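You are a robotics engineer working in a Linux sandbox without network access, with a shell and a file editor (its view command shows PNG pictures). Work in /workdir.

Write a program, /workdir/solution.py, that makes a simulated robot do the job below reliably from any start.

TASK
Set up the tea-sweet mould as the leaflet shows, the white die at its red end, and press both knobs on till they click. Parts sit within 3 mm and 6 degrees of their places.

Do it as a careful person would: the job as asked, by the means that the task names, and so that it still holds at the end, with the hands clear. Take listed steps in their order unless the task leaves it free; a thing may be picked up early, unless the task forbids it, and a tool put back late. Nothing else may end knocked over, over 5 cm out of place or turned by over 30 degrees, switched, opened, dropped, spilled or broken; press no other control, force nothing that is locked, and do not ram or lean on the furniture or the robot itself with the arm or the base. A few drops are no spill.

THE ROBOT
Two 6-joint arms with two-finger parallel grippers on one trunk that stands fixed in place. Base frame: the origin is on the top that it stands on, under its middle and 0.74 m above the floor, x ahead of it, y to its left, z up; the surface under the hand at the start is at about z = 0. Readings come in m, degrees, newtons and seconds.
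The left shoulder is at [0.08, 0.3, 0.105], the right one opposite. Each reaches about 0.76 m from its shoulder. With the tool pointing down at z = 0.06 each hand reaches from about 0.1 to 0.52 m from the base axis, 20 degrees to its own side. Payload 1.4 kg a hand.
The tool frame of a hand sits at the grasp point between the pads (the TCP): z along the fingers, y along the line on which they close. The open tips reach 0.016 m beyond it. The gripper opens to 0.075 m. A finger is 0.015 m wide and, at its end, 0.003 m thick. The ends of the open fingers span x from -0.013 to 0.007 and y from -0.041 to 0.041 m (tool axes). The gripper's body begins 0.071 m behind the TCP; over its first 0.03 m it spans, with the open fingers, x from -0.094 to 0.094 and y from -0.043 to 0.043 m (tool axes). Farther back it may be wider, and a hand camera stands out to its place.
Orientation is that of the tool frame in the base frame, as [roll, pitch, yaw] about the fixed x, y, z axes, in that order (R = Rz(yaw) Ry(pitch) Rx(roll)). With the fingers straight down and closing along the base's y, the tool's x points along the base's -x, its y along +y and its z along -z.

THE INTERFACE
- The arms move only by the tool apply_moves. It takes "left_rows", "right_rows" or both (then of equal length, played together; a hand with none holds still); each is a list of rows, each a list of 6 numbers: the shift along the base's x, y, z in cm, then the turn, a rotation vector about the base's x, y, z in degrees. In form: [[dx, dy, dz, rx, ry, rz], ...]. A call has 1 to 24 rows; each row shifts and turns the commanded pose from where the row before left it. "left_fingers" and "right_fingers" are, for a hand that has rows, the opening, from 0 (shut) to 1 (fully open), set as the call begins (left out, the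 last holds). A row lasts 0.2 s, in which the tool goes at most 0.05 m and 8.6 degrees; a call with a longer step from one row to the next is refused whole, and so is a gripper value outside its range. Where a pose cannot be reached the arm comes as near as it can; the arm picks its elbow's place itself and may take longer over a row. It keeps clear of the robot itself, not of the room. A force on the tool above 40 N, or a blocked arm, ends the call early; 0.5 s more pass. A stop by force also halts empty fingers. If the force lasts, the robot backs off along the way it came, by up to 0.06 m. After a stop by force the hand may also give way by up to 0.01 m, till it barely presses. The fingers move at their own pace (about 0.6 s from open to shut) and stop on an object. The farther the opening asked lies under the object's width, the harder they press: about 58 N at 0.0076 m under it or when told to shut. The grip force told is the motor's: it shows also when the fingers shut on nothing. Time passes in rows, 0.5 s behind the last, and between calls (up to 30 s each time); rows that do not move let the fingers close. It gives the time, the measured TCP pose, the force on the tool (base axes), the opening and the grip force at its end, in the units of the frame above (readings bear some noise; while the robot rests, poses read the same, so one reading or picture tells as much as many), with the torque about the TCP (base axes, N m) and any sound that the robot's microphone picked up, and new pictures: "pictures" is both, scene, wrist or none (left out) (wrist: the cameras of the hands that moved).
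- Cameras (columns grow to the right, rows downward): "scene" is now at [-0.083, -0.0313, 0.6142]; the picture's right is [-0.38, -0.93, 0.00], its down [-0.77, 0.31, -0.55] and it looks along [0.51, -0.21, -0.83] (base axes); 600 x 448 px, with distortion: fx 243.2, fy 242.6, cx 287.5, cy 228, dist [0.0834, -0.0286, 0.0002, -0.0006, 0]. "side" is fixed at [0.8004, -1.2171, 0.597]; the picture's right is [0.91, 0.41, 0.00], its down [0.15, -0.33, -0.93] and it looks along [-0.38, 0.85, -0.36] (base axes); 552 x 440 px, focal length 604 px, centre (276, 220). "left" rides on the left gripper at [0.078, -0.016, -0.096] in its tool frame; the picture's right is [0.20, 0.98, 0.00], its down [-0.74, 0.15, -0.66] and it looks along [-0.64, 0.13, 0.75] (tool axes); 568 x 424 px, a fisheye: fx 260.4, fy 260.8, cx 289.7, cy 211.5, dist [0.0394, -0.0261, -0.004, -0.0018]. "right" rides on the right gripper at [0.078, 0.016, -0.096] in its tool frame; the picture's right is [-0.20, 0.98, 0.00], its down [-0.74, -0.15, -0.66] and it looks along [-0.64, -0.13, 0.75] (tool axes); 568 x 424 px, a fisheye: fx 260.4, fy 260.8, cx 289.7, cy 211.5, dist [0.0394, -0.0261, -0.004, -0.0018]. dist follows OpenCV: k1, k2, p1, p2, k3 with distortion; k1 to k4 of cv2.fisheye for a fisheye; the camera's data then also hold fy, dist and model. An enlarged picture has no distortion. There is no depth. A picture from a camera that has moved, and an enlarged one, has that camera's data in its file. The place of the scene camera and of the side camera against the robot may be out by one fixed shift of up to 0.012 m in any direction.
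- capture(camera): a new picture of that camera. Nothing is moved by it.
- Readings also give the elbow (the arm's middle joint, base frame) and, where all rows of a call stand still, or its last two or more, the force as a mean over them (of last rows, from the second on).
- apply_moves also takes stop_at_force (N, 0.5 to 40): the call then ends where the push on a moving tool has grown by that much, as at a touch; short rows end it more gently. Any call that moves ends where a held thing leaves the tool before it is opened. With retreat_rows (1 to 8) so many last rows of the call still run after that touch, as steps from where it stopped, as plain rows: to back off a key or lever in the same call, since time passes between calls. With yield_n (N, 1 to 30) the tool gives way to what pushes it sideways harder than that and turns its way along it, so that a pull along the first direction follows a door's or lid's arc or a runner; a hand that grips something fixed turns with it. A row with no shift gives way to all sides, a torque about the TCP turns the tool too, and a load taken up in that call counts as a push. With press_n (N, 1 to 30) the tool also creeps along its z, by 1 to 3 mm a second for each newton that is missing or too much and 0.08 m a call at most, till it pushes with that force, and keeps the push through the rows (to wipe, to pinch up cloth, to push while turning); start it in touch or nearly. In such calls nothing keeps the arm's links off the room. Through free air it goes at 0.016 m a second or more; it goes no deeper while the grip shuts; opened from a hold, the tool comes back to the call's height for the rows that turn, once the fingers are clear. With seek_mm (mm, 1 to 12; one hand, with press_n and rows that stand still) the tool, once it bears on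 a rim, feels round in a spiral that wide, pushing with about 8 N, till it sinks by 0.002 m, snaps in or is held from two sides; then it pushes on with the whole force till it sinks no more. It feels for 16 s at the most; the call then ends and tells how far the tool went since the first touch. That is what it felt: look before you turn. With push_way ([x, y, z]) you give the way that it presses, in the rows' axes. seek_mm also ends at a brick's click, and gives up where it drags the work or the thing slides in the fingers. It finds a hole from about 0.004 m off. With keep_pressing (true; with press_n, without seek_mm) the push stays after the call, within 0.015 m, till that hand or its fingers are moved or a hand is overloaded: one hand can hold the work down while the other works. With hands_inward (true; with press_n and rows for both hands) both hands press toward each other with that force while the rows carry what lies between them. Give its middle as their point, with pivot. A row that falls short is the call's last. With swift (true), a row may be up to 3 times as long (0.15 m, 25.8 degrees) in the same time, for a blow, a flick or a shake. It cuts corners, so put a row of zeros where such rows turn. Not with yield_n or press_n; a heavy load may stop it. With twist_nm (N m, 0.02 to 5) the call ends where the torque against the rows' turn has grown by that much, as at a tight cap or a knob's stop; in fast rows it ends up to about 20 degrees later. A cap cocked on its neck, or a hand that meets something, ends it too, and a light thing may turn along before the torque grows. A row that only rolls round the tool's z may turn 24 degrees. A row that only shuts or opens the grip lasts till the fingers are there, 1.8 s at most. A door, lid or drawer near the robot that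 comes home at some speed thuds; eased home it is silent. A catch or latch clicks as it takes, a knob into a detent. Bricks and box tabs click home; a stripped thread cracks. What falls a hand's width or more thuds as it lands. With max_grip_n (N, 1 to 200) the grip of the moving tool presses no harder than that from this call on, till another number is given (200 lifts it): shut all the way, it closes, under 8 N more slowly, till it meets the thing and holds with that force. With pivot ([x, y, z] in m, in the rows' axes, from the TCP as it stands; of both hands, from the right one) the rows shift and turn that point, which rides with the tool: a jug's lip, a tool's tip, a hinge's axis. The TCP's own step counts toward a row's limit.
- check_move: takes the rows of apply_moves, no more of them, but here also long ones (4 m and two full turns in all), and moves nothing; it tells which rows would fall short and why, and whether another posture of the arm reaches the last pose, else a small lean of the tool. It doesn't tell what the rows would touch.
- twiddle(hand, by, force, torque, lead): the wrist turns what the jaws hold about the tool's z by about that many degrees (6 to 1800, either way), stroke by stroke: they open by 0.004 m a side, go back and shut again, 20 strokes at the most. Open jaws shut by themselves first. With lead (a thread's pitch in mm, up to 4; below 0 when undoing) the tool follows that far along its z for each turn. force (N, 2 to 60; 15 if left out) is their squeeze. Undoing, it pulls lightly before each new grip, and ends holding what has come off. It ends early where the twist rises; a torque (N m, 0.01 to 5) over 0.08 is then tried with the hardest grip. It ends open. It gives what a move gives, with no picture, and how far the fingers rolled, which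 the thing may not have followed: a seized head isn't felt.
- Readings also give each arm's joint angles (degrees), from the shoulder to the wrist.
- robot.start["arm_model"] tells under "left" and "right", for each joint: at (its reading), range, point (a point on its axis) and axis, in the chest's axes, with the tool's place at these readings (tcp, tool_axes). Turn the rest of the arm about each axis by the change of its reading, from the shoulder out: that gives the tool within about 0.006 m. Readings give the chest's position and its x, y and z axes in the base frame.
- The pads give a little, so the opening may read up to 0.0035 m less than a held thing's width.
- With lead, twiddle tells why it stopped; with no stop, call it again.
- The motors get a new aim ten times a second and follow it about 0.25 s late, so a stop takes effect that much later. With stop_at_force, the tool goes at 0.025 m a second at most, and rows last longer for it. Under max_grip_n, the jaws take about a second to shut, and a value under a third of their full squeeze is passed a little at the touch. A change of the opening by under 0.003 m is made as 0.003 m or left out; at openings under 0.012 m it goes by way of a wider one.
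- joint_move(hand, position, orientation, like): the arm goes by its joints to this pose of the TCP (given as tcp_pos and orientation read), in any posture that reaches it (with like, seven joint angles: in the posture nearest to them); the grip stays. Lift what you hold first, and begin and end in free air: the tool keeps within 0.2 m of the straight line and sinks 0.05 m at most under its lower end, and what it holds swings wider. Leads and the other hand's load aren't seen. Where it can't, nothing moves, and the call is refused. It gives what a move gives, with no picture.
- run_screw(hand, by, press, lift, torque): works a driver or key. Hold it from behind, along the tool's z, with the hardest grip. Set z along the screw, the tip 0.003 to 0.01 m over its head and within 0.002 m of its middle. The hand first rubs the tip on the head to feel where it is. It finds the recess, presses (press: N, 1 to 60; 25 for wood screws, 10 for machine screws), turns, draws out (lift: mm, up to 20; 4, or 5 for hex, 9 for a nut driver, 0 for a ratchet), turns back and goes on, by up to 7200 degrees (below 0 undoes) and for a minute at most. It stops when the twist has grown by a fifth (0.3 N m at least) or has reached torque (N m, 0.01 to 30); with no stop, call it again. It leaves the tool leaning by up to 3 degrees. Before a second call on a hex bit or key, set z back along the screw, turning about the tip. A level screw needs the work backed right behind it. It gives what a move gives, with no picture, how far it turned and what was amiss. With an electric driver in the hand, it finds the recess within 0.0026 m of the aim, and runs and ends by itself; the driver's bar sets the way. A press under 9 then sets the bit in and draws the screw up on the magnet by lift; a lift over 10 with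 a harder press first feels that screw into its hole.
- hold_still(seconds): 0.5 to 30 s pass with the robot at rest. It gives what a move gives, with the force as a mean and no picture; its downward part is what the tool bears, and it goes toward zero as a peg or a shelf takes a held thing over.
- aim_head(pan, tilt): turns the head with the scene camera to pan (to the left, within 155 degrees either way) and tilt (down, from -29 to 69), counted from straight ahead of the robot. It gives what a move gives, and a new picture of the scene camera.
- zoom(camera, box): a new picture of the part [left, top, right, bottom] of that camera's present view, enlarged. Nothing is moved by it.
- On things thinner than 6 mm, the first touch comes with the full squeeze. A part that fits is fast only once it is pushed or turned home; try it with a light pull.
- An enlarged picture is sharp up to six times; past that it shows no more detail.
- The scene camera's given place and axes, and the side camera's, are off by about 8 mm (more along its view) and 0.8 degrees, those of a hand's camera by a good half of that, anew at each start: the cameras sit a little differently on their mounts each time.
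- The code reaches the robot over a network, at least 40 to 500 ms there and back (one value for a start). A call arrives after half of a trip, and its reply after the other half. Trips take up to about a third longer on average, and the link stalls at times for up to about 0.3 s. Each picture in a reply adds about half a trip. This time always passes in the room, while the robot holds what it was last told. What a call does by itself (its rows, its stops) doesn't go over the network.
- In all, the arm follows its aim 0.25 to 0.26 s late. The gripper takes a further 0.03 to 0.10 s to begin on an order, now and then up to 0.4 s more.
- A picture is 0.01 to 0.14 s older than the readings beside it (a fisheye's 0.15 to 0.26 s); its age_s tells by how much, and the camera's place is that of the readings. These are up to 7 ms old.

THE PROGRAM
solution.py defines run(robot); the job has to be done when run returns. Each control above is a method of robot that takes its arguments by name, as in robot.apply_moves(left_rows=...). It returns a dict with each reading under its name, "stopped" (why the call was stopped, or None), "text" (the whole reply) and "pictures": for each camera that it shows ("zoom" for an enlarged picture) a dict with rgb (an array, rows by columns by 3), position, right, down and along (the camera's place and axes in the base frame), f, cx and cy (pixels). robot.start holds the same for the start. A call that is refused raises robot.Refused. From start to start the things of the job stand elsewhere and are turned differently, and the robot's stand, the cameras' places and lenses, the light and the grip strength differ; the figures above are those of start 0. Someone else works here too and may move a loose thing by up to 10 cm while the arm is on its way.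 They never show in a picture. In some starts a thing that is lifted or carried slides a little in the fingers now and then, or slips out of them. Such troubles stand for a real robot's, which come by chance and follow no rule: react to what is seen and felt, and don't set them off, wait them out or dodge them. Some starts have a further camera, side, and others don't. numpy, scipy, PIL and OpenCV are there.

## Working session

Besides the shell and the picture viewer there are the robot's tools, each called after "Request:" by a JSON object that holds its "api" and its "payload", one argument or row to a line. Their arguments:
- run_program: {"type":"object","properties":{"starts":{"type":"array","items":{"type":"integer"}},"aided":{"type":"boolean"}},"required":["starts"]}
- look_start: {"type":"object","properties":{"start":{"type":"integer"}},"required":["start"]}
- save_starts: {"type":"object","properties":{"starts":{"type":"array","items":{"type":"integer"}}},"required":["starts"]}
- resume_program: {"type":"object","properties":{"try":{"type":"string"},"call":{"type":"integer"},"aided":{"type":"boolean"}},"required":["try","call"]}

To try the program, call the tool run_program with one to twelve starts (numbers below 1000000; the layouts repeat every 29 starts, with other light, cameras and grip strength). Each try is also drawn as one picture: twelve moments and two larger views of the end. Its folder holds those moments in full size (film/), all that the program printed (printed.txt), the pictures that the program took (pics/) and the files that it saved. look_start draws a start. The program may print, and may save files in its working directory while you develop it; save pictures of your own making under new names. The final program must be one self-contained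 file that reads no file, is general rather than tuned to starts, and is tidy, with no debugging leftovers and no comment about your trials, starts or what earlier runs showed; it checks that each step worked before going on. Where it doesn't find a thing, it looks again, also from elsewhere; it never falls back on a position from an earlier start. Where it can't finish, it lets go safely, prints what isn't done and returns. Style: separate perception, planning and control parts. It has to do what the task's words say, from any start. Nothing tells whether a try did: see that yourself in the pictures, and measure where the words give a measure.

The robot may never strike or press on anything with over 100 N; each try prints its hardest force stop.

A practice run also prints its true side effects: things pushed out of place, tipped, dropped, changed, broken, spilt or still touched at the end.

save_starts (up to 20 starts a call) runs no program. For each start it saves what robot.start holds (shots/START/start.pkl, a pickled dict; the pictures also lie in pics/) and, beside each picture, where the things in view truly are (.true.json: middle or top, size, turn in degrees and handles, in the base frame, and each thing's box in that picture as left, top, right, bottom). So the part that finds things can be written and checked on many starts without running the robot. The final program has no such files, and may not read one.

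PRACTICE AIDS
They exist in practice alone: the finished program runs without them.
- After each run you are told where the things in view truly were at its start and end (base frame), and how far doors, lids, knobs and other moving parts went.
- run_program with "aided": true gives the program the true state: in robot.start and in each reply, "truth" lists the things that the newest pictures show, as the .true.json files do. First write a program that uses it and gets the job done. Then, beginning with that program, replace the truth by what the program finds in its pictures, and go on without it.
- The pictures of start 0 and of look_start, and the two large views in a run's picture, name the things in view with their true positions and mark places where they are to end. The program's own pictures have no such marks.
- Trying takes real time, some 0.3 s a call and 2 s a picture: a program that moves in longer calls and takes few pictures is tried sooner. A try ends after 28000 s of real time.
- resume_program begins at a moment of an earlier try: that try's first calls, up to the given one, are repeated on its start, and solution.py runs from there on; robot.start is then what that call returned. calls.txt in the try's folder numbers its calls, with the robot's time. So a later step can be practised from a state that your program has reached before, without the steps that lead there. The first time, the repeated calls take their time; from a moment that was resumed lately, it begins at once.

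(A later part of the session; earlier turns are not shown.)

```bash
cd /workdir && cat src/h_job.py
```

```text
class Job:
    """Does the leaflet's steps one by one, and checks each before it goes on."""

    HOVER = 0.065
    PRESSES = (18, 26, 33)      # N
    PECKS = np.array([(0, 0), (-2.5, 0), (2.5, 0), (0, 2.5), (0, -2.5), (0, 0), (-5, 0), (5, 0), (-3, 3), (-3, -3)]) * MM
    HEAD_AIMS = ((-15, 58), (-30, 52), (0, 52))

    def __init__(self, robot):
        self.robot = robot
        self.steps = leaflet_steps()
        self.world = World(self.steps)
        self.arms = [Arm(robot, "right"), Arm(robot, "left")]
        self.eyes = Eyes(robot, self.world)
        self.planner = Planner(self.world, self.arms)
        self.active = None      # the arm that is out over the table

    # ----- getting about -----

    def travel(self, arm, q):
        if self.active not in (None, arm):
            self.park()
        self.active = arm
        arm.bias *= 0.7
        arm.follow(self.planner.route(arm, q))

    def park(self):
        if self.active:
            self.travel(self.active, self.planner.parking(self.active))
            self.active = None

    # ----- getting to know the table -----

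    def prepare(self):
        if self.world.mould is None:
            for arm in self.arms:
                arm.swing(self.planner.parking(arm))
        self.park()
        for pan, tilt in self.HEAD_AIMS:
            self.robot.aim_head(pan=pan, tilt=tilt)
            if self.eyes.find_fixtures():
                break
        else:
            raise Mishap("the mould and its leaflet are not in sight")
        right, left = self.arms
        self.calibrate(right, (0.012, 0.012, DEG))
        self.park()
        self.eyes.register_scene()
        self.eyes.survey()
        self.calibrate(left, (0.0005, 0.0005, 0.1 * DEG))

    def calibrate(self, arm, mould_spread):
        guess, moulds, fingers = self.world.mould, [], []
        for q in self.planner.viewpoints(arm):
            self.travel(arm, q)
            self.eyes.sight_mould(arm, moulds, fingers)
            if moulds:
                self.world.move_mould(calibrate(arm.model, moulds, fingers, guess, mould_spread))
            if len(moulds) == 6:
                break
        dbg("calibrated", [], [], len(moulds), len(fingers), np.degrees(arm.model.offsets), untwist(arm.model.mount_error) * S6, self.world.mould[:2, 3] * 1000, yaw_of(self.world.mould) / DEG) #DBG
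        if len(moulds) < 3:
            raise Mishap(f"the {arm.hand} hand's camera does not find the mould")

    def find(self, step):
        """A loose part for this step. If none is known, the hands' cameras search the table."""
        def known():
            return [part for part in self.world.loose(step.kind) if part.T is not None]

        if not known():
            for arm, q in self.planner.lookouts(self.eyes.hiding_places()):
                self.travel(arm, q)
                self.eyes.look_around(arm)
                if known():
                    break
            else:
                self.eyes.decoys.clear()
                raise Mishap(f"no {step.kind.name} is to be found")
        return min(known(), key=lambda part: gap(part.T, self.world.mould @ step.seat))

    # ----- taking a part -----

    def look_at(self, arm, part):
        if not self.eyes.look_at(arm, part):
            raise Mishap(f"the {part.kind.name} is not where it was")

    def plan_from_above(self, part, step):
        """Takes a closer look at a part that seems impossible to take, and plans again."""
        for arm, q in self.planner.lookouts([part.T[:3, 3] * (1, 1, 0)]):
            self.travel(arm, q)
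            self.look_at(arm, part)
        plan = self.planner.transfer(part, step, self.eyes.spots)
        if plan is None:
            self.eyes.doubt(part, part.T)
            raise Mishap(f"no hand can take the {part.kind.name}")
        return plan

    def approach(self, part, step):
        """Brings an open hand just over the part. Gives the plan for it, and the hand's height over its grip."""
        plan = None
        for _ in range(7):
            last, plan = plan, self.planner.transfer(part, step, self.eyes.spots, plan)
            if plan is None:
                plan = self.plan_from_above(part, step)
            arm, seen = plan.arm, part.T
            dbg("plan " + part.kind.name, [], [], arm.hand, round(plan.cost, 2), np.degrees(arm.model.joints(plan.pick)), "tilt", np.degrees(np.arcsin(plan.grip.hold[0, 2])), np.degrees(np.arcsin(plan.grip.hold[2, 1].clip(-1, 1))), plan.grip.hold[:3, 3] * 1000, plan.grip.rest is not None and round(plan.grip.rest[2, 2]), None if plan.spot is None else plan.spot[:3, 3]) #DBG
            if not (last and last.arm is arm and alike(last.pick, plan.pick, 20 * MM, 17 * DEG)):
                with self.planner.trying(plan.pick):
                    self.travel(arm, arm.model.nearest_joints(shifted(plan.pick, UP * self.HOVER)))
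                if abs(arm.opening - wide_opening(part.kind)) > 3 * MM:
                    arm.grip(wide_opening(part.kind))
                self.look_at(arm, part)
                continue
            height = apply(seen, part.kind.solid.vertices)[:, 2].max() - apply(plan.pick, Hand.TIP)[:, 2].min() + 8 * MM
            with self.planner.trying(plan.pick):
                arm.settle(shifted(plan.pick, UP * height), 2 * MM)
                self.look_at(arm, part)
            if alike(seen, part.T, 6 * MM, 6 * DEG):
                plan.pick = part.T @ inv(seen) @ plan.pick
                return plan, height
        raise Mishap(f"the {part.kind.name} does not stay in one place")

    @staticmethod
    def grasp(plan, kind, height):
        """Lowers the open hand from this height to its grip, and shuts it."""
        arm = plan.arm
        for stage, linger, fade in ((max(height - 22 * MM, 2 * MM), 2, 0.7), (0.0, 8, 0.3)):
            lag = arm.plumb(plan.pick, stage, 2 * MM, linger, (0.8, fade)) - stage
            if lag > (8.5 if stage else 3) * MM:
                lag = arm.plumb(plan.pick, stage - 3 * MM, 3 * MM, 8, (1.0, 0.5)) - stage
                dbg("second descent", [], [], stage * 1000, lag * 1000) #DBG
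            if lag > (8.5 if stage else 5) * MM:
                raise Mishap(f"the fingers met something on their way to the {kind.name}")
        arm.grip(0)
        dbg("grip", [], [], arm.opening * 1000, arm.reply[arm.hand + "_gripper_force"], (arm.tool[:3, 3] - plan.pick[:3, 3]) * 1000) #DBG
        if not arm.grips(kind, plan.grip.askew):
            arm.grip(wide_opening(kind))
            raise Mishap(f"the fingers missed the {kind.name}")

    def pick(self, part, step):
        """Takes the part, and gives the plan that it was taken for."""
        plan, height = self.approach(part, step)
        arm, part.T = plan.arm, None
        with self.planner.trying(plan.pick):
            self.grasp(plan, part.kind, height)
        arm.load = Load(part, plan.grip.carried @ pose(p=(inv(plan.pick) @ arm.tool)[:3, 3] * (1, 0, 1)))
        if part.kind is BOARD:      # it may lie under the ends of the sticks
            dbg("way out", [], [], self.planner.way_out(arm) * 1000) #DBG
            arm.straight(shifted(arm.tool, self.planner.way_out(arm)), 6 * MM)
            arm.plumb(arm.tool, 0.045, 5 * MM, 0, (0.7, 0.7))
        dbg_drop(self, plan, part) #DBG
        return plan

    # ----- setting a part down -----

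    def carry(self, arm, goal, entry, offset):
        """Brings the held part to this offset from `goal`, and gives the turn of it that the hand is set for."""
        kind, hold = arm.load.part.kind, arm.load.hold
        T = self.planner.placing(arm, kind, hold, goal, entry, lenient=True)[1]
        if T is None:
            raise Mishap(f"the hand has no room to set the {kind.name} down")
        self.travel(arm, arm.model.nearest_joints(shifted(T, offset)))
        if not arm.grips(kind):
            raise Mishap(f"the {kind.name} has slipped out")
        return inv(goal) @ T @ inv(hold)

    @staticmethod
    def let_go(arm, kind):
        arm.load = None
        arm.relax()
        arm.grip(max(loose_opening(kind), arm.opening + 6 * MM))
        if abs(arm.tool[2, 1]) > 0.7:       # the lower finger lies under the part
            arm.straight(shifted(arm.tool, unit(arm.tool[:3, 2] * (1, 1, 0)) * -0.035), 4 * MM)
        arm.plumb(arm.tool, 0.05, 4 * MM, 0, (0.7, 0.7))

    def set_down(self, arm, spot):
        part = arm.load.part
        T = spot @ self.carry(arm, spot, 0.0, UP * 0.025) @ arm.load.hold
        arm.settle(shifted(T, UP * 10 * MM), 3 * MM, 1)
        arm.plumb(T, -4 * MM, shake=(0.7, 0.3))
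        part.T = part.kind.at_rest(arm.held)
        dbg("set down", [], [], part.T[:3, 3] * 1000, arm.reply[arm.hand + "_contact_force"]) #DBG
        self.let_go(arm, part.kind)

    # ----- putting a part into the mould -----

    def present(self, arm, step):
        """Carries the held part to the mould and measures both. Gives the mould's pose and the part's seat in it."""
        for _ in range(3):
            mould, hold = self.world.mould, arm.load.hold
            offset = UP * (step.entry + 20 * MM)
            if step.kind is BOARD:      # held straight over the mould, the board would hide it
                offset = offset + UP * 10 * MM - mould[:3, 1] * 0.085
            seat = step.seat @ self.carry(arm, mould @ step.seat, step.entry, offset)
            base = self.eyes.inspect(arm, mould, spreads(6, 1.5))
            if not base.good(60, 0.6):
                raise Mishap("the mould is not where it was")
            self.world.move_mould(base.T)
            if alike(hold, arm.load.hold, 5 * MM, 4 * DEG) and alike(mould, base.T, 12 * MM, 4 * DEG):
                return base.T, seat
        raise Mishap(f"the {step.kind.name} does not stay put in the fingers")

    def line_up(self, arm, step, mould, seat):
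        """Brings the held part to rest just over its seat. Gives the mould's pose as measured from there."""
        solid = step.kind.solid
        foot, height = solid.vertices[solid.vertices[:, 2] < -solid.half[-1] + MM], step.entry + 4 * MM + 0.025 * solid.half[0]
        tolerance = 2 * MM + 0.003 * solid.half[0]
        for _ in range(3):
            arm.settle(shifted(mould @ seat @ arm.load.hold, UP * height), tolerance)
            mould = self.eyes.inspect(arm, mould, spreads(1, 0.25)).T
            miss = np.linalg.norm((apply(inv(mould @ seat) @ arm.held, foot) - foot)[:, :2], axis=1).max()
            dbg("aim", [], [], miss * 1000, untwist(inv(mould @ seat) @ arm.held) * S6) #DBG
            if miss < tolerance:
                break
        return mould

    @staticmethod
    def push_in(arm, step, goal):
        """Lowers the held part into its seat; `goal` is the tool's pose there. Tells whether it got home."""
        for stage, enough in ((step.entry - 9 * MM, max(step.entry - 3.5 * MM, 3 * MM)), (-3 * MM, 3 * MM)):
            height = arm.plumb(goal, stage, 1.3 * MM, 6, (0.7, 0.8))
            dbg("lowered", [], [], stage * 1000, untwist(inv(goal @ inv(arm.load.hold)) @ arm.held) * S6, arm.reply[arm.hand + "_contact_force"]) #DBG
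            if height > enough:     # caught on a rim: the aim follows where the rim's slope has led the part
                goal = shifted(goal, (arm.tool - goal)[:3, 3] * (1, 1, 0))
                height = arm.plumb(goal, stage - 4 * MM, 3 * MM, 10, (1.0, 0.9))
                dbg("followed", [], [], height * 1000, arm.reply[arm.hand + "_contact_force"]) #DBG
            if height > enough:
                return False
        return True

    @staticmethod
    def centre(arm, goal, along):
        """Slides the held stick along its groove, until the tool is at `goal`."""
        aim = goal
        for _ in range(3):
            miss = (arm.tool - goal)[:3, 3] @ along
            dbg("centre", [], [], miss * 1000) #DBG
            if abs(miss) < 0.9 * MM:
                break
            aim = shifted(aim, -0.8 * miss * along)
            arm.plumb(aim, -MM, 3 * MM, 9, (0.8, 0.3))

    def click(self, arm, point):
        """Presses on this point of the knob ever harder until it is heard to snap on."""
        for force in self.PRESSES:
            if not arm.snapped:
                arm.press(point, force)

    def thumb(self, arm, goal):
        """Presses with the shut fingertips on the top of a knob that stands on its peg at `goal`."""
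        tip = apply(arm.tool, (0, 0, Hand.TIP[:, 2].max()))
        top = apply(goal, UP * (KNOB.depth(goal) + 4 * MM))
        T = shifted(arm.tool, top - tip + UP * (tip[2] - apply(arm.tool, Hand.TIP)[:, 2].min()))
        arm.grip(0)
        arm.settle(shifted(T, UP * 8 * MM), 1.5 * MM)
        arm.plumb(T, -4 * MM, shake=(0.7, 0.3))
        self.click(arm, top)
        arm.plumb(arm.tool, 0.05, 4 * MM, 0, (0.7, 0.7))
        arm.grip(loose_opening(KNOB))

    def insert(self, arm, step):
        part, arm.snapped = arm.load.part, False
        mould, seat = self.present(arm, step)
        for count, offset in enumerate(self.PECKS):
            if count % 5 == 0:
                mould = self.line_up(arm, step, mould, seat)
            goal = mould @ seat @ arm.load.hold
            if self.push_in(arm, step, shifted(goal, (mould @ seat)[:3, :2] @ offset)) or arm.snapped:
                break
            arm.plumb(goal, step.entry + 7 * MM, 3 * MM, 2)
        else:
            raise Mishap(f"the {step.title} does not go into its place")
        if step.kind is STICK:
            self.centre(arm, goal, mould[:3, 1])
        if step.kind is KNOB:
            self.click(arm, arm.held[:3, 3])
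        self.let_go(arm, step.kind)
        if step.kind is KNOB and not arm.snapped:
            self.thumb(arm, mould @ seat)
        self.confirm(arm, step, part, seat, mould)

    def confirm(self, arm, step, part, seat, mould):
        """Looks whether the part that was let go sits in its place."""
        found = seat if arm.snapped else self.eyes.check(arm, step.kind, seat, mould)
        if found is None:
            raise Mishap(f"the {step.title} is not in its place")
        slid, _, proud = (inv(seat) @ found)[:3, 3] * (step.kind is STICK, 0, step.kind is KNOB)
        if abs(slid) > 2.2 * MM or proud > 0.5 * MM or not alike(seat, found, 4 * MM, 5 * DEG):
            part.T = step.kind.at_rest(self.world.mould @ found)
            raise Mishap(f"the {step.title} does not sit well in its place")
        part.seat = seat @ flat_pose(slid, 0)
        self.world.move_mould(self.world.mould)

    def recentre(self, part):
        """Looks whether a stick under the board has been pushed along its groove, and slides it back by its free end."""
        middle = pose(part.seat[:3, :3], part.seat[:3, 3] * (1, 0, 1))
        for _ in range(4):
            plan = cheapest(self.planner.picking(part, end_grips(), None))
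            if plan is None:
                raise Mishap("no hand reaches the end of the stick")
            arm, hold = plan.arm, inv(part.T) @ plan.pick
            with self.planner.trying(plan.pick):
                self.travel(arm, arm.model.nearest_joints(shifted(plan.pick, UP * 0.03)))
                arm.grip(wide_opening(STICK))
            slid = self.eyes.slide_of(arm, part, middle)
            if abs(slid) < 2 * MM:
                return
            plan.pick = part.T @ hold
            with self.planner.trying(plan.pick):
                arm.settle(shifted(plan.pick, UP * 0.025), 2 * MM)
                try:
                    self.grasp(plan, STICK, 0.025)
                    along = part.T[:3, 0]
                    self.centre(arm, shifted(arm.tool, -slid * along), along)
                    part.seat = middle
                finally:
                    self.let_go(arm, STICK)
            self.world.move_mould(self.world.mould)
        raise Mishap("a stick does not stay in the middle of its groove")

    # ----- the whole job -----

    def do(self, step):
        for _ in range(6):
            plan = self.pick(self.find(step), step)
            if plan.spot is None:
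                return self.insert(plan.arm, step)
            self.set_down(plan.arm, plan.spot)
        raise Mishap(f"no grip brings the {step.title} to its place")

    def clear_hands(self):
        """Sets down what is held, and takes the hand away from the table."""
        arm = self.active
        if arm:
            arm.relax()
            if arm.load and not arm.grips(arm.load.part.kind):
                arm.load = None
            if arm.load:
                arm.plumb(arm.tool, 0.04, 3 * MM, 0)
                self.set_down(arm, self.planner.lay_by(arm, self.eyes.spots))
            self.park()

    def recover(self):
        if self.eyes.ready:
            self.clear_hands()
            self.eyes.survey()

    def persist(self, task, tries=8):
        """Tries a task until it works, with a fresh look at the table after each mishap."""
        for attempt in range(tries):
            try:
                if attempt:
                    self.recover()
                task()
                return True
            except Exception as mishap:
                print("Trouble:", mishap)
                dbg_trace(mishap) #DBG
        return False

    def run(self):
        left = list(self.steps)
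        if dbg_resume(self, left) or self.persist(self.prepare): #DBG
        if self.persist(self.prepare): #FINAL
            while left and self.persist(lambda: self.do(left[0])):
                if left.pop(0).kind is BOARD:
                    for stick in self.world.seated(STICK):
                        self.persist(lambda: self.recentre(stick), 3)
                dbg_checkpoint(self, left) #DBG
        self.persist(self.clear_hands)
        dbg_final(self.robot) #DBG
        print("Not done: " + ", ".join(step.title for step in left) if left else "The mould is set up.")


def run(robot):
    robot = dbg_wrap(robot) #DBG
    Job(robot).run()
```

```bash
cd /workdir && cat src/g_arm.py
```

```text
# =====================================================================================================
# Control
# =====================================================================================================

class Arm:
    """Moves one arm to true poses, and keeps its readings. A move that is stopped raises a Mishap."""

    ROWS = 24
    SHAKE = np.radians((0.8, 1.1, -1.0, 0.8, 0.9, 0.9))
    STIFFNESS = np.array((80, 80, 80, 10, 10, 10))      # N m per radian

    def __init__(self, robot, hand):
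        self.robot, self.hand = robot, hand
        self.model = ArmModel(robot.start, hand)
        self.take(robot.start)
        self.command = self.model.read_pose(robot.start)
        self.adrift = True          # the robot's aim may differ from `command`
        self.bias = np.zeros(6)     # what the joints sag
        self.load = None
        self.snapped = False        # whether the load was heard to snap on, and not to pop off since

    def take(self, reply):
        self.reply = reply
        self.q = self.model.kinematics.inverse(self.model.read_pose(reply))
        self.opening = reply[self.hand + "_gripper_width"]

    @property
    def tool(self):
        return self.model.tool(self.q)

    @property
    def held(self):
        return self.tool @ inv(self.load.hold)

    def grips(self, kind, askew=12 * MM):
        return -4.2 * MM < self.opening - kind.width < 1.8 * MM + askew and self.reply[self.hand + "_gripper_force"] > 10

    def accept(self, reply):
        self.take(reply)
        heard = str(reply.get("heard"))
        self.snapped = heard.rfind("snap") > heard.rfind("pop") or self.snapped and "pop" not in heard
        dbg_reply(self, reply) #DBG
        trouble = reply["stopped"] or "out of reach" in reply["text"] and "the pose is out of reach"
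        if trouble:
            self.command, self.adrift = self.model.read_pose(reply), True
            raise Mishap(f"the {self.hand} arm was stopped: {trouble}")

    def call(self, rows, **options):
        self.accept(self.robot.apply_moves(**{self.hand + "_rows": np.asarray(rows, float).tolist()}, **options))

    def swing(self, q):
        """Lets the robot find its own way to a posture, in free air."""
        T = self.model.kinematics.forward(q)
        reply = self.robot.joint_move(hand=self.hand, position=T[:3, 3].tolist(), orientation=to_euler(T).tolist(),
                                      like=np.degrees(np.insert(q, 2, 0)).tolist())
        self.command, self.adrift = T, False
        self.accept(reply)

    def play(self, postures):
        """Commands one posture per row; a step that is too long for a row gets several."""
        poses, rows = [self.command, *map(self.model.kinematics.forward, postures)], []
        for A, B in zip(poses, poses[1:]):
            shift, turn = (B - A)[:3, 3] * 100, np.degrees(rotvec(B @ inv(A)))
            count = int(max(np.linalg.norm(shift) / 4.5, np.linalg.norm(turn) / 8)) + 1
            rows += [np.r_[shift, turn] / count] * count
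        self.command = poses[-1]
        for i in range(0, len(rows), self.ROWS):
            self.call(rows[i:i + self.ROWS])

    def follow(self, path, pace=0.028):
        """Goes along a path of postures, at most `pace` metres a row. It slows down at the end, as the arm would swing on."""
        path = np.array(between([self.model.kinematics.inverse(self.command), *(q + self.bias for q in path)], 3 * DEG))
        poses = [self.model.kinematics.forward(q) for q in path]
        lengths = [max(gap(a, b), angle_between(a, b) * 0.25, 1e-9) for a, b in zip(poses, poses[1:])]
        run = np.r_[0, np.cumsum(lengths)]
        speeds = np.r_[0.5, np.ones(max(int(np.ceil(run[-1] / pace - 1.9)), 0)), 0.7, 0.45, 0.2, 0.05]
        marks = np.cumsum(speeds) / speeds.sum() * run[-1]
        self.play([*np.stack([np.interp(marks, run, joint) for joint in path.T], -1), path[-1], path[-1]])

    def straight(self, T, pace=0.012):
        """Goes to a true tool pose in a straight line."""
        start = self.tool
        turn, shift = rotvec(T @ inv(start)), T[:3, 3] - start[:3, 3]
        shares = np.linspace(0, 1, int(np.linalg.norm(shift) / 0.01) + 2)[1:]
        self.follow([self.model.nearest_joints(pose(rot(turn * s) @ start[:3, :3], start[:3, 3] + shift * s))
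                     for s in shares], pace)

    def plumb(self, T, height, step=1.3 * MM, linger=4, shake=(0.8, 0.5)):
        """Goes along the vertical through the tool pose T to this height above it, and gives the height reached.

        The joints are shaken a little on the way, which frees them from their friction.
        """
        start = self.tool[2, 3] - T[2, 3]
        heights = np.r_[np.linspace(start, height, int(abs(height - start) / step) + 2)[1:], [height] * linger]
        postures = [self.model.nearest_joints(shifted(T, UP * z)) + self.bias for z in heights]
        sizes = np.linspace(*shake, len(heights)) * (-1) ** np.arange(len(heights))
        self.play([q + self.SHAKE * size for q, size in zip(postures, sizes)] + postures[-1:] * 2)
        return self.tool[2, 3] - T[2, 3]

    def settle(self, T, tolerance, tries=2):
        """Comes to rest within `tolerance` of a true tool pose in free air, from above."""
        if self.adrift:
            self.swing(self.model.kinematics.inverse(self.command))
        goal, over = self.model.nearest_joints(T), shifted(T, UP * max(self.tool[2, 3] - T[2, 3], 0))
        if not alike(self.tool, over, 8 * MM, 3 * DEG):
            self.straight(over)
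        for _ in range(tries):
            self.plumb(T, 0.0, 5 * MM, 15, (1.0, 0.2))
            dbg("settle", [], [], (self.tool[:3, 3] - T[:3, 3]) * 1000, np.degrees(self.q - goal), np.degrees(self.bias)) #DBG
            if not alike(self.tool, self.model.tool(goal), 12 * MM, 3 * DEG):
                self.bias, self.adrift = np.zeros(6), True
                raise Mishap(f"something holds the {self.hand} hand back")
            self.bias = np.clip(self.bias + 0.4 * (goal - self.q), -1.5 * DEG, 1.5 * DEG)
            if gap(self.tool, T) < tolerance:
                break

    def relax(self):
        """Stops pushing on whatever the hand touches."""
        self.play([self.q + self.bias] * 2)

    def grip(self, opening):
        self.call(np.zeros((4, 6)), **{self.hand + "_fingers": float(np.clip(opening / MAX_OPENING, 0, 1))})

    def press(self, point, force):
        """Pushes straight down at this point for a moment, by aiming the soft joints past their places."""
        local, rest = apply(inv(self.tool), point), self.q + self.bias
        levers = np.array([point[2] - apply(self.model.tool(self.q + step), local)[2] for step in np.eye(6) * 1e-4]) / 1e-4
        shares = np.r_[np.linspace(0, 1, 9)[1:], np.ones(5), np.linspace(1, 0, 6)[1:], 0, 0]
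        self.play([rest + levers * force * share / self.STIFFNESS for share in shares[:13]]) #DBG
        dbg("press", [], [], force, self.reply[self.hand + "_contact_force"], self.reply.get("heard"), untwist(inv(self.model.tool(rest - self.bias)) @ self.tool) * S6); shares = shares[13:] #DBG
        self.play([rest + levers * force * share / self.STIFFNESS for share in shares])
```

```bash
cd /workdir && cat src/f_planner.py
```

```text
# =====================================================================================================
# Planning
# =====================================================================================================

TRAVEL_HEIGHT = 0.105       # of the lowest point of the hand and its load
ARM_FOOT = Cylinder((45, 0), (45, 130))
ARM_PLATE = Box((60, 200, 90))
JAWS = np.vstack([Hand(45 * MM).on_side(Hand.FINGER_SKIN[::2], side) for side in (-1, 1)] + [skin(Hand.PALM, 16 * MM)])


def elbow_room(model, q):
    """What is left of the room that the robot keeps between a hand and the foot and upper arm of its own arm."""
    if q[2] < 115 * DEG:
        return np.inf
    arm = model.kinematics
    T = shifted(arm.forward(q), -arm.foot)
    out = unit(apply(T, arm.wrist_in_tool) * (1, 1, 0))
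    upper = out * np.sin(q[1]) + UP * np.cos(q[1])
    camera = apply(T @ model.given_mount, (0, 0, -16 * MM)) - out * arm.shoulder.imag - UP * arm.shoulder.real
    points = apply(T, JAWS)
    return min(min(ARM_FOOT.distance(points).min(), ARM_PLATE.distance(points).min()) - 18 * MM,
               np.linalg.norm(camera - upper * max(camera @ upper, 0)) - 62 * MM)


def hand_attitude(heading, tilt=0.0, lean=0.0):
    """The hand points down and its camera looks towards `heading`; `tilt` lifts the fingers that way."""
    return rot(UP * heading) @ rot(X * lean) @ rot(Y * (np.pi - tilt))


@dataclass(eq=False)
class Grip:
    """A way to hold a part. The holds are the tool's poses in the part's frame."""
    cost: float
    hold: np.ndarray
    carried: np.ndarray         # the hold to reckon with, once the part is lifted
    askew: float = 0.0          # how much wider than the part the fingers may stay
    rest: np.ndarray = None     # how a toppled part comes to rest when it is set down

    @property
    def rights(self):
        return upright(self.rest)


def upright_grip(kind, tip_height, place, tilt, lean=0, skew=0):
    """A grip given in mm and degrees. The fingers turn the part square, and roll it by anything up to their own lean."""
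    R, pivot = hand_attitude(skew * DEG, tilt * DEG, lean * DEG), pose(p=X * place * MM)
    height = tip_height * MM - kind.depth(np.eye(3)) - (Hand.TIP[:, ::2] @ R[2, ::2]).min()
    hold = pivot @ pose(R, UP * height - Hand.PAD * R[:, 2] * (1, 1, 0))
    carried = pivot @ pose(rot(-X * lean * DEG / 2) @ rot(-UP * skew * DEG)) @ inv(pivot) @ hold
    cost = (tilt / 25) ** 2 + (place / 40) ** 2 + (lean / 15) ** 2 + (skew / 20) ** 2
    return Grip(cost, hold, carried, abs(lean) * 0.35 * MM)


@cache
def square_grips(kind):
    if kind is STICK:
        tip_height, places, tilts = 9.5, (19, 27, -32, -45), (0, 10, 20, 30, 38, 45, -15, -30)
    elif kind is BOARD:
        tip_height, places, tilts = 5, (0,), (0, 10, 20, -10)
    else:
        tip_height, places, tilts = 5.5 if kind is KNOB else 17, (0,), (0, 10, 20, 30, 38, 45, -12, -25, -35, -45)
    return [upright_grip(kind, tip_height, place, tilt) for place, tilt in itertools.product(places, tilts)]


@cache
def far_grips(kind):
    """The crooked ways to take a stick by its end when it is otherwise out of reach."""
    ways = itertools.product((-48, -38, 48), (-30, -15, 0, 15, 30, 38, 44), (-33, -24, -13, 0, 13, 24, 33), (-28, -14, 0, 14, 28))
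    return [upright_grip(kind, 9.5, *way) for way in ways if any(way[2:])] if kind is STICK else []


@cache
def end_grips():
    """The ways to take a stick by the end that stands out from under the board."""
    return [upright_grip(STICK, 9.5, place, tilt) for place in (47, 51) for tilt in (0, 10, 20, -12)]


def turning_grip(kind, cost, axis, start, turn, pad, tilt, heading=0):
    """A grip on a part that has toppled by `start` degrees about a level axis, to turn it by `turn` degrees.

    A low hand cannot make a whole quarter turn, so the part is set down on an edge and falls the rest of the way.
    """
    R, end = hand_attitude(heading * DEG, tilt * DEG), round((start + turn) / 90) * 90
    before, on_edge, after = (pose(rot(axis * angle * DEG)) for angle in (start, start + turn, end))
    hold = inv(before) @ pose(R, np.array(pad) * MM - Hand.PAD * R[:, 2])
    carried = inv(after) @ shifted(on_edge, UP * (kind.depth(on_edge) - kind.depth(after))) @ hold
    askew = np.ptp(kind.solid.vertices @ hold[:3, 1]) - kind.width + MM * (kind is STICK)
    return Grip(cost, hold, carried, askew, (np.eye(3), ON_SIDE, ON_HEAD)[abs(end) // 90])


@cache
def lying_grips(kind):
    """The ways to take a part that lies on its side."""
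    if kind is STICK:
        return [turning_grip(kind, (tilt / 25) ** 2 + (place / 40) ** 2, X, side * 90, side * -65, (place, 0, 2 + tilt / 12), tilt)
                for side, place, tilt in itertools.product((-1, 1), (0, -40, 40), (0, 15, 30, 42))]
    near_top = (-0.35 * kind.solid.half[1] / MM, 0, 0)
    return ([turning_grip(kind, (44 - tilt) / 7, Y, -90, tilt + 39, near_top, tilt) for tilt in (44, 37)]
            + [turning_grip(kind, (tilt / 25 - 0.6) ** 2 + (heading != 0) * 2, Y, start, 0, (0, 0, 0), tilt, heading)
               for start, heading, tilt in itertools.product((-90, 90), (0, -25, 25, 90), (-44, -30, -15, 0, 15, 30, 42))])


@cache
def inverted_grips(kind):
    """The ways to take a die or knob that stands on its head: to lay it down, or only to move it."""
    return ([turning_grip(kind, (44 - tilt) / 7, Y, -180, tilt + 30, (0, 0, 0), tilt) for tilt in (44, 37)]
            + [turning_grip(kind, 5 + (tilt / 25) ** 2, Y, -180, 0, (0, 0, 3), tilt) for tilt in (-30, -15, 0, 20)])


def tool_poses(kind, T, hold):
    """The tool's poses for this hold on a part at T. A round part is gripped across its level diameter."""
    poses = [T @ turn @ hold for turn in kind.turns]
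    return [P for P in poses if P[2, 2] < 0 and not (kind.round and abs(P[2, 1]) > 0.13)]


def wide_opening(kind):
    return min(kind.width + 22 * MM, MAX_OPENING)


def loose_opening(kind):
    return kind.width + 7 * MM


@dataclass
class Transfer:
    cost: float
    arm: object
    grip: Grip
    pick: np.ndarray            # the tool's pose at the part
    spot: np.ndarray = None     # where the part is set down for another grip; None if it goes to its seat


def cheapest(plans):
    return min((plan for plan in plans if plan and plan.cost < np.inf), key=lambda plan: plan.cost, default=None)


class Planner:
    def __init__(self, world, arms):
        self.world, self.arms = world, arms
        self.failures = []

    @contextmanager
    def trying(self, T):
        """Notes the tool pose if something goes wrong with it, so that other ways are preferred from then on."""
        try:
            yield
        except Mishap:
            self.failures.append(T)
            raise

    # ----- clearance and reach -----

    def obstacles(self, but=None):
        """Solids with their poses and the room that their uncertain places call for."""
        world = self.world
        found = [(MOULD.solid, world.mould, 0.0)] + [(PEG.solid, world.mould @ flat_pose(at * MM, 0), 0.0) for at in PEGS]
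        found += [(part.kind.solid, part.T, 2 * MM * (part.seat is None)) for part in world.parts
                  if part.T is not None and part is not but]
        found += [(LEAFLET.solid, world.leaflet, 8 * MM), (MAST.solid, world.mast, 3 * MM), (MAST.POLE, world.mast, 6 * MM)]
        return found + [(ARM_FOOT, pose(p=arm.model.foot), 10 * MM) for arm in self.arms]

    @staticmethod
    def clearance(points, obstacles):
        low, high = points.min(0) - 0.05, points.max(0) + 0.05
        least = 0.05
        for solid, T, room in obstacles:
            corners = apply(T, solid.vertices)
            if (corners.max(0) > low).all() and (corners.min(0) < high).all():
                least = min(least, solid.distance(apply(inv(T), points)).min() - room)
        return least

    @staticmethod
    def strain(model, T):
        """Grows as the joints near their limits, and is infinite where the pose cannot be reached."""
        q = model.joints(T)
        slack = model.kinematics.slack(q)
        if slack.min() < 2.5 * DEG:
            return np.inf
        room = elbow_room(model, q)
        return 2 * np.exp(-slack / (12 * DEG)).sum() + (q[5] / (150 * DEG)) ** 2 + (3 * np.exp(-room / (6 * MM)) if room > -3 * MM else np.inf)

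    def best_pose(self, arm, options, opening, but, floor=0.0, rise=0.02, nearby=0.0, least=1.5 * MM):
        """The best of these tool poses, which the hand comes down to, and its cost."""
        skin, obstacles = Hand(opening).skin(), self.obstacles(but)
        costs = [max(self.strain(arm.model, shifted(T, UP * z)) for z in (0, rise))
                 + nearby * angle_between(arm.tool, T)
                 + sum(2 * np.exp(-(angle_between(failed, T) / (20 * DEG)) ** 2) for failed in self.failures if gap(failed, T) < 0.03)
                 for T in options]
        best = (np.inf, None)
        for i in np.argsort(costs):
            if costs[i] >= best[0]:
                break
            points = apply(options[i], skin)
            heights, lean = points[:, 2] - floor, abs(options[i][2, 1])     # a leaning hand may brush the floor
            if heights.min() < (3 - 13 * lean) * MM or heights[-len(Hand.BODY_SKIN):].min() < 10 * MM * (lean < 0.7):
                continue
            room = self.clearance(np.vstack([points + UP * z for z in (0, 0.015, 0.035, 0.06)]), obstacles)
            cost = costs[i] + np.exp(-room / (5 * MM)) * 3
            if room > least and cost < best[0]:
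                best = (cost, options[i])
        return best

    # ----- grips -----

    def placing(self, arm, kind, hold, goal, entry=0.0, lenient=False):
        """The cost and the tool pose for bringing a held part to `goal`. If `lenient`, the hand may brush things."""
        floor, least = (-15 * MM, -MM) if lenient else (0.0, 1.5 * MM)
        return self.best_pose(arm, tool_poses(kind, goal, hold), loose_opening(kind), None, floor, entry + 0.02, least=least)

    def picking(self, part, grips, last):
        """The picks that these grips allow, the best first. Those like the `last` one are preferred."""
        floor, picks = min(part.T[2, 3] - part.kind.depth(part.T), 2 * TRAY_FLOOR), []
        for arm, grip in itertools.product(self.arms, grips):
            same = last is not None and arm is last.arm
            options = tool_poses(part.kind, part.T, grip.hold)
            cost, T = self.best_pose(arm, options, wide_opening(part.kind), part, floor, nearby=1.5 * same)
            if T is not None:
                picks.append(Transfer(grip.cost + cost - 0.6 * (same and grip is last.grip), arm, grip, T))
        return sorted(picks, key=lambda pick: pick.cost)

    def swings_clear(self, part, pick):
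        return self.clearance(apply(pick.pick @ inv(pick.grip.carried), part.kind.skin), self.obstacles(part)) > 2 * MM

    def transfer(self, part, step, spots, last=None):
        """The best way to bring a part to its seat: in one go, or by way of one of the bare `spots`."""
        if not upright(part.T):
            return self.righting(part, spots, last)
        kind, goal, start = part.kind, self.world.mould @ step.seat, part.T
        picks = self.picking(part, square_grips(kind), last)
        part.T = None
        plans = [replace(pick, cost=pick.cost + self.placing(pick.arm, kind, pick.grip.hold, goal, step.entry)[0]) for pick in picks]
        part.T = start
        if all(plan.cost > 5 for plan in plans):
            picks += [pick for pick in self.picking(part, far_grips(kind), last) if self.swings_clear(part, pick)]
            for first in sorted(picks, key=lambda pick: pick.cost)[:3]:
                plan = self.stopover(first, kind, spots, step)
                if plan and gap(plan.spot, start) > 0.05:
                    plans.append(replace(plan, cost=plan.cost + 2))
                    break
        return cheapest(plans)

    def free_spots(self, kind, spots, arms, reach=0.33, turns=(0,), rest=np.eye(3)):
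        """Poses of the part on bare table, about this far from these arms, and turned by these degrees from their way."""
        feet = np.array([arm.model.foot for arm in arms])
        awkward = ((np.linalg.norm(spots[:, None] - feet, axis=2) - reach) ** 2).sum(1)
        obstacles, found = self.obstacles(), []
        for spot in spots[np.argsort(awkward)][::7]:
            if len(found) >= 14 * len(turns):
                break
            if all(np.linalg.norm(spot[:2] - T[:2, 3]) > 0.035 for T in found):
                way = yaw_of(self.world.mould) if kind is BOARD else np.arctan2(*(spot - feet[-1])[1::-1])
                poses = [flat_pose(*spot[:2], kind.depth(rest), way + turn * DEG) @ pose(rest) for turn in turns]
                found += [T for T in poses if self.clearance(apply(T, kind.skin), obstacles) > (0.015 if kind is BOARD else 0.03)]
        return found

    def by_way_of(self, pick, kind, places, onward=lambda T: 0.0):
        """The pick with the best of these places to set the part down; `onward` is the cost of going on from one."""
        costs = [self.placing(pick.arm, kind, pick.grip.carried, T)[0] for T in places]
        return cheapest(replace(pick, cost=pick.cost + cost + onward(T), spot=T) for cost, T in zip(costs, places) if cost < np.inf)

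    def stopover(self, pick, kind, spots, step):
        """The pick with a bare place from where the part is best brought to its seat."""
        grips, goal = square_grips(kind), self.world.mould @ step.seat
        taker = min(self.arms, key=lambda arm: min(grip.cost + self.placing(arm, kind, grip.hold, goal, step.entry)[0] for grip in grips))
        return self.by_way_of(pick, kind, self.free_spots(kind, spots, (pick.arm, taker)),
                              lambda T: self.placing(taker, kind, grips[0].hold, T)[0])

    def righting(self, part, spots, last):
        """The best way to stand a toppled part up, or else to bring it a step nearer to that."""
        kind = part.kind
        picks = self.picking(part, lying_grips(kind) if lying(part.T) else inverted_grips(kind), last)

        def plan(pick):
            if pick.grip.rights:
                layout = (0.22, (0,)) if kind.round else (0.42, (90, 55, 125))
                return self.by_way_of(pick, kind, self.free_spots(kind, spots, [pick.arm], *layout))
            rest = pick.grip.rest
            following = (lying_grips(kind) if lying(rest) else inverted_grips(kind))[0].hold
            places = self.free_spots(kind, spots, [pick.arm], 0.28, (-90, -45, -135, 0, 180) if lying(rest) else (0,), rest)
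            return self.by_way_of(pick, kind, places, lambda T: min(self.placing(arm, kind, following, T)[0] for arm in self.arms))

        return (cheapest(map(plan, [pick for pick in picks if pick.grip.rights][:3]))
                or cheapest(map(plan, [pick for pick in picks if not pick.grip.rights][:3])))

    def lay_by(self, arm, spots):
        """A bare place where the arm can set down what it holds."""
        kind, hold = arm.load.part.kind, arm.load.hold
        places = [T for rest in kind.rests for T in self.free_spots(kind, spots, [arm], 0.3, (0, 90), rest)]
        return min(places, key=lambda T: self.placing(arm, kind, hold, T, lenient=True)[0] + 3 * gap(T, arm.tool) + 5 * lying(T))

    # ----- ways -----

    def way_out(self, arm):
        """The level shift after which the hand and its load have room to rise."""
        points = np.vstack([apply(arm.held, arm.load.part.kind.skin), apply(arm.tool, Hand(arm.opening).skin())])
        sweep, obstacles = np.vstack([points + UP * z for z in (0, 0.02, 0.04)]), self.obstacles()
        shifts = [arm.tool[:3, 1] * (1, 1, 0) * across * MM for across in range(-36, 37, 4)]
        return max(shifts, key=lambda shift: min(self.clearance(sweep + shift, obstacles), 14 * MM) - 0.1 * np.linalg.norm(shift))

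    def route(self, arm, goal):
        """Joint angles that lead up, over and down to the joint angles `goal`."""
        model, skin, obstacles = arm.model, Hand(arm.opening).skin(), self.obstacles()
        if arm.load:
            skin = np.vstack([skin, apply(inv(arm.load.hold), arm.load.part.kind.skin)])

        def rise(q, height):
            T = model.tool(q)
            lift = height - apply(T, skin)[:, 2].min()
            return [q] + [model.nearest_joints(shifted(T, UP * z)) for z in np.linspace(0, lift, max(int(lift / 0.015) + 2, 1))[1:]]

        def drawn_in(q):
            return np.r_[q[0], 5 * DEG, 100 * DEG, 68 * DEG, np.pi / 2, q[5]]

        best = (-np.inf, None)
        for height, draw_in in itertools.product((TRAVEL_HEIGHT, TRAVEL_HEIGHT + 0.04), ((), (0,), (1,), (0, 1))):
            up, down = rise(arm.q, height), rise(goal, height)[::-1]
            over = between([up[-1], *(drawn_in((up[-1], down[0])[end]) for end in draw_in), down[0]], 6 * DEG)
            rooms = [min(self.clearance(apply(model.tool(q), skin), obstacles), elbow_room(model, q) + 10 * MM) for q in over]
            spare = min(rooms) - min(rooms[0], rooms[-1], 15 * MM)
            if spare > best[0]:
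                best = (spare, up + over + down)
            if spare > -MM:
                break
        return best[1]

    def viewpoints(self, arm):
        """Joint angles from which the hand's camera sees the mould, the best first, then ever more different ones."""
        model, mould, skin, obstacles = arm.model, self.world.mould, Hand(MAX_OPENING).skin(), self.obstacles()
        marks = apply(mould, line((-190, 0, MOULD_TOP), (190, 0, MOULD_TOP), 20)[0])
        options = []
        for along, turn, (tilt, lean, z) in itertools.product(np.arange(-0.24, 0.2, 0.06), (-75, -40, 0, 40, 75), (
                (0, 0, 0.14), (10, 10, 0.17), (10, -10, 0.15), (25, 0, 0.16), (-12, 0, 0.14))):
            place = apply(mould, (along, 0, z))
            radial = np.arctan2(*(place - model.foot)[1::-1])
            T = pose(rot(UP * radial) @ rot(-Y * tilt * DEG) @ hand_attitude(turn * DEG, 0, lean * DEG), place)
            x, y, depth = apply(inv(T @ model.given_mount), marks).T
            seen = ((np.hypot(x, y) < 1.3 * depth) & (-0.75 * depth < y) & (y < 0.1 * depth) & (depth < 0.3)).sum()
            if seen >= 11 and self.strain(model, T) < 3 and self.clearance(apply(T, skin), obstacles) > 0.035:
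                options.append((seen, model.joints(T)))
        chosen = [max(options, key=lambda option: option[0] - abs(option[1][5]))[1]] if options else []
        while 0 < len(chosen) < min(len(options), 10):
            chosen.append(max(options, key=lambda option: min(
                np.linalg.norm((option[1] - q) * (1.5, 1, 1, 1, 2, 0.6)) for q in chosen))[1])
        return chosen

    def lookouts(self, places):
        """For each of these places on the table that a hand's camera can look down at: the arm and its joint angles."""
        obstacles, skin = self.obstacles(), Hand(MAX_OPENING).skin()
        for place in places:
            options = []
            for arm, heading, tilt in itertools.product(self.arms, np.radians(np.arange(0, 360, 30)), (0, 25 * DEG)):
                ahead = rot(UP * heading) @ X * (0.02 + 0.3 * tilt)
                T = pose(hand_attitude(heading, tilt), place - ahead + UP * 0.135)
                options.append((self.strain(arm.model, T) + 3 * tilt, arm, T))
            for strain, arm, T in sorted(options, key=lambda option: option[0]):
                if strain < 5 and self.clearance(apply(T, skin), obstacles) > 0.015:
                    yield arm, arm.model.joints(T)
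                    break

    @staticmethod
    def parking(arm):
        foot = arm.model.foot
        side = np.sign(foot[1])
        return arm.model.joints(pose(hand_attitude(side * 70 * DEG), foot + (0.09, side * 0.25, 0.15)))


def between(postures, step):
    """The postures, with more between them so that no joint moves farther than `step` at a time."""
    path = [postures[0]]
    for a, b in zip(postures, postures[1:]):
        path += list(np.linspace(a, b, int(np.ceil(abs(b - a).max() / step)) + 1)[1:])
    return path
```

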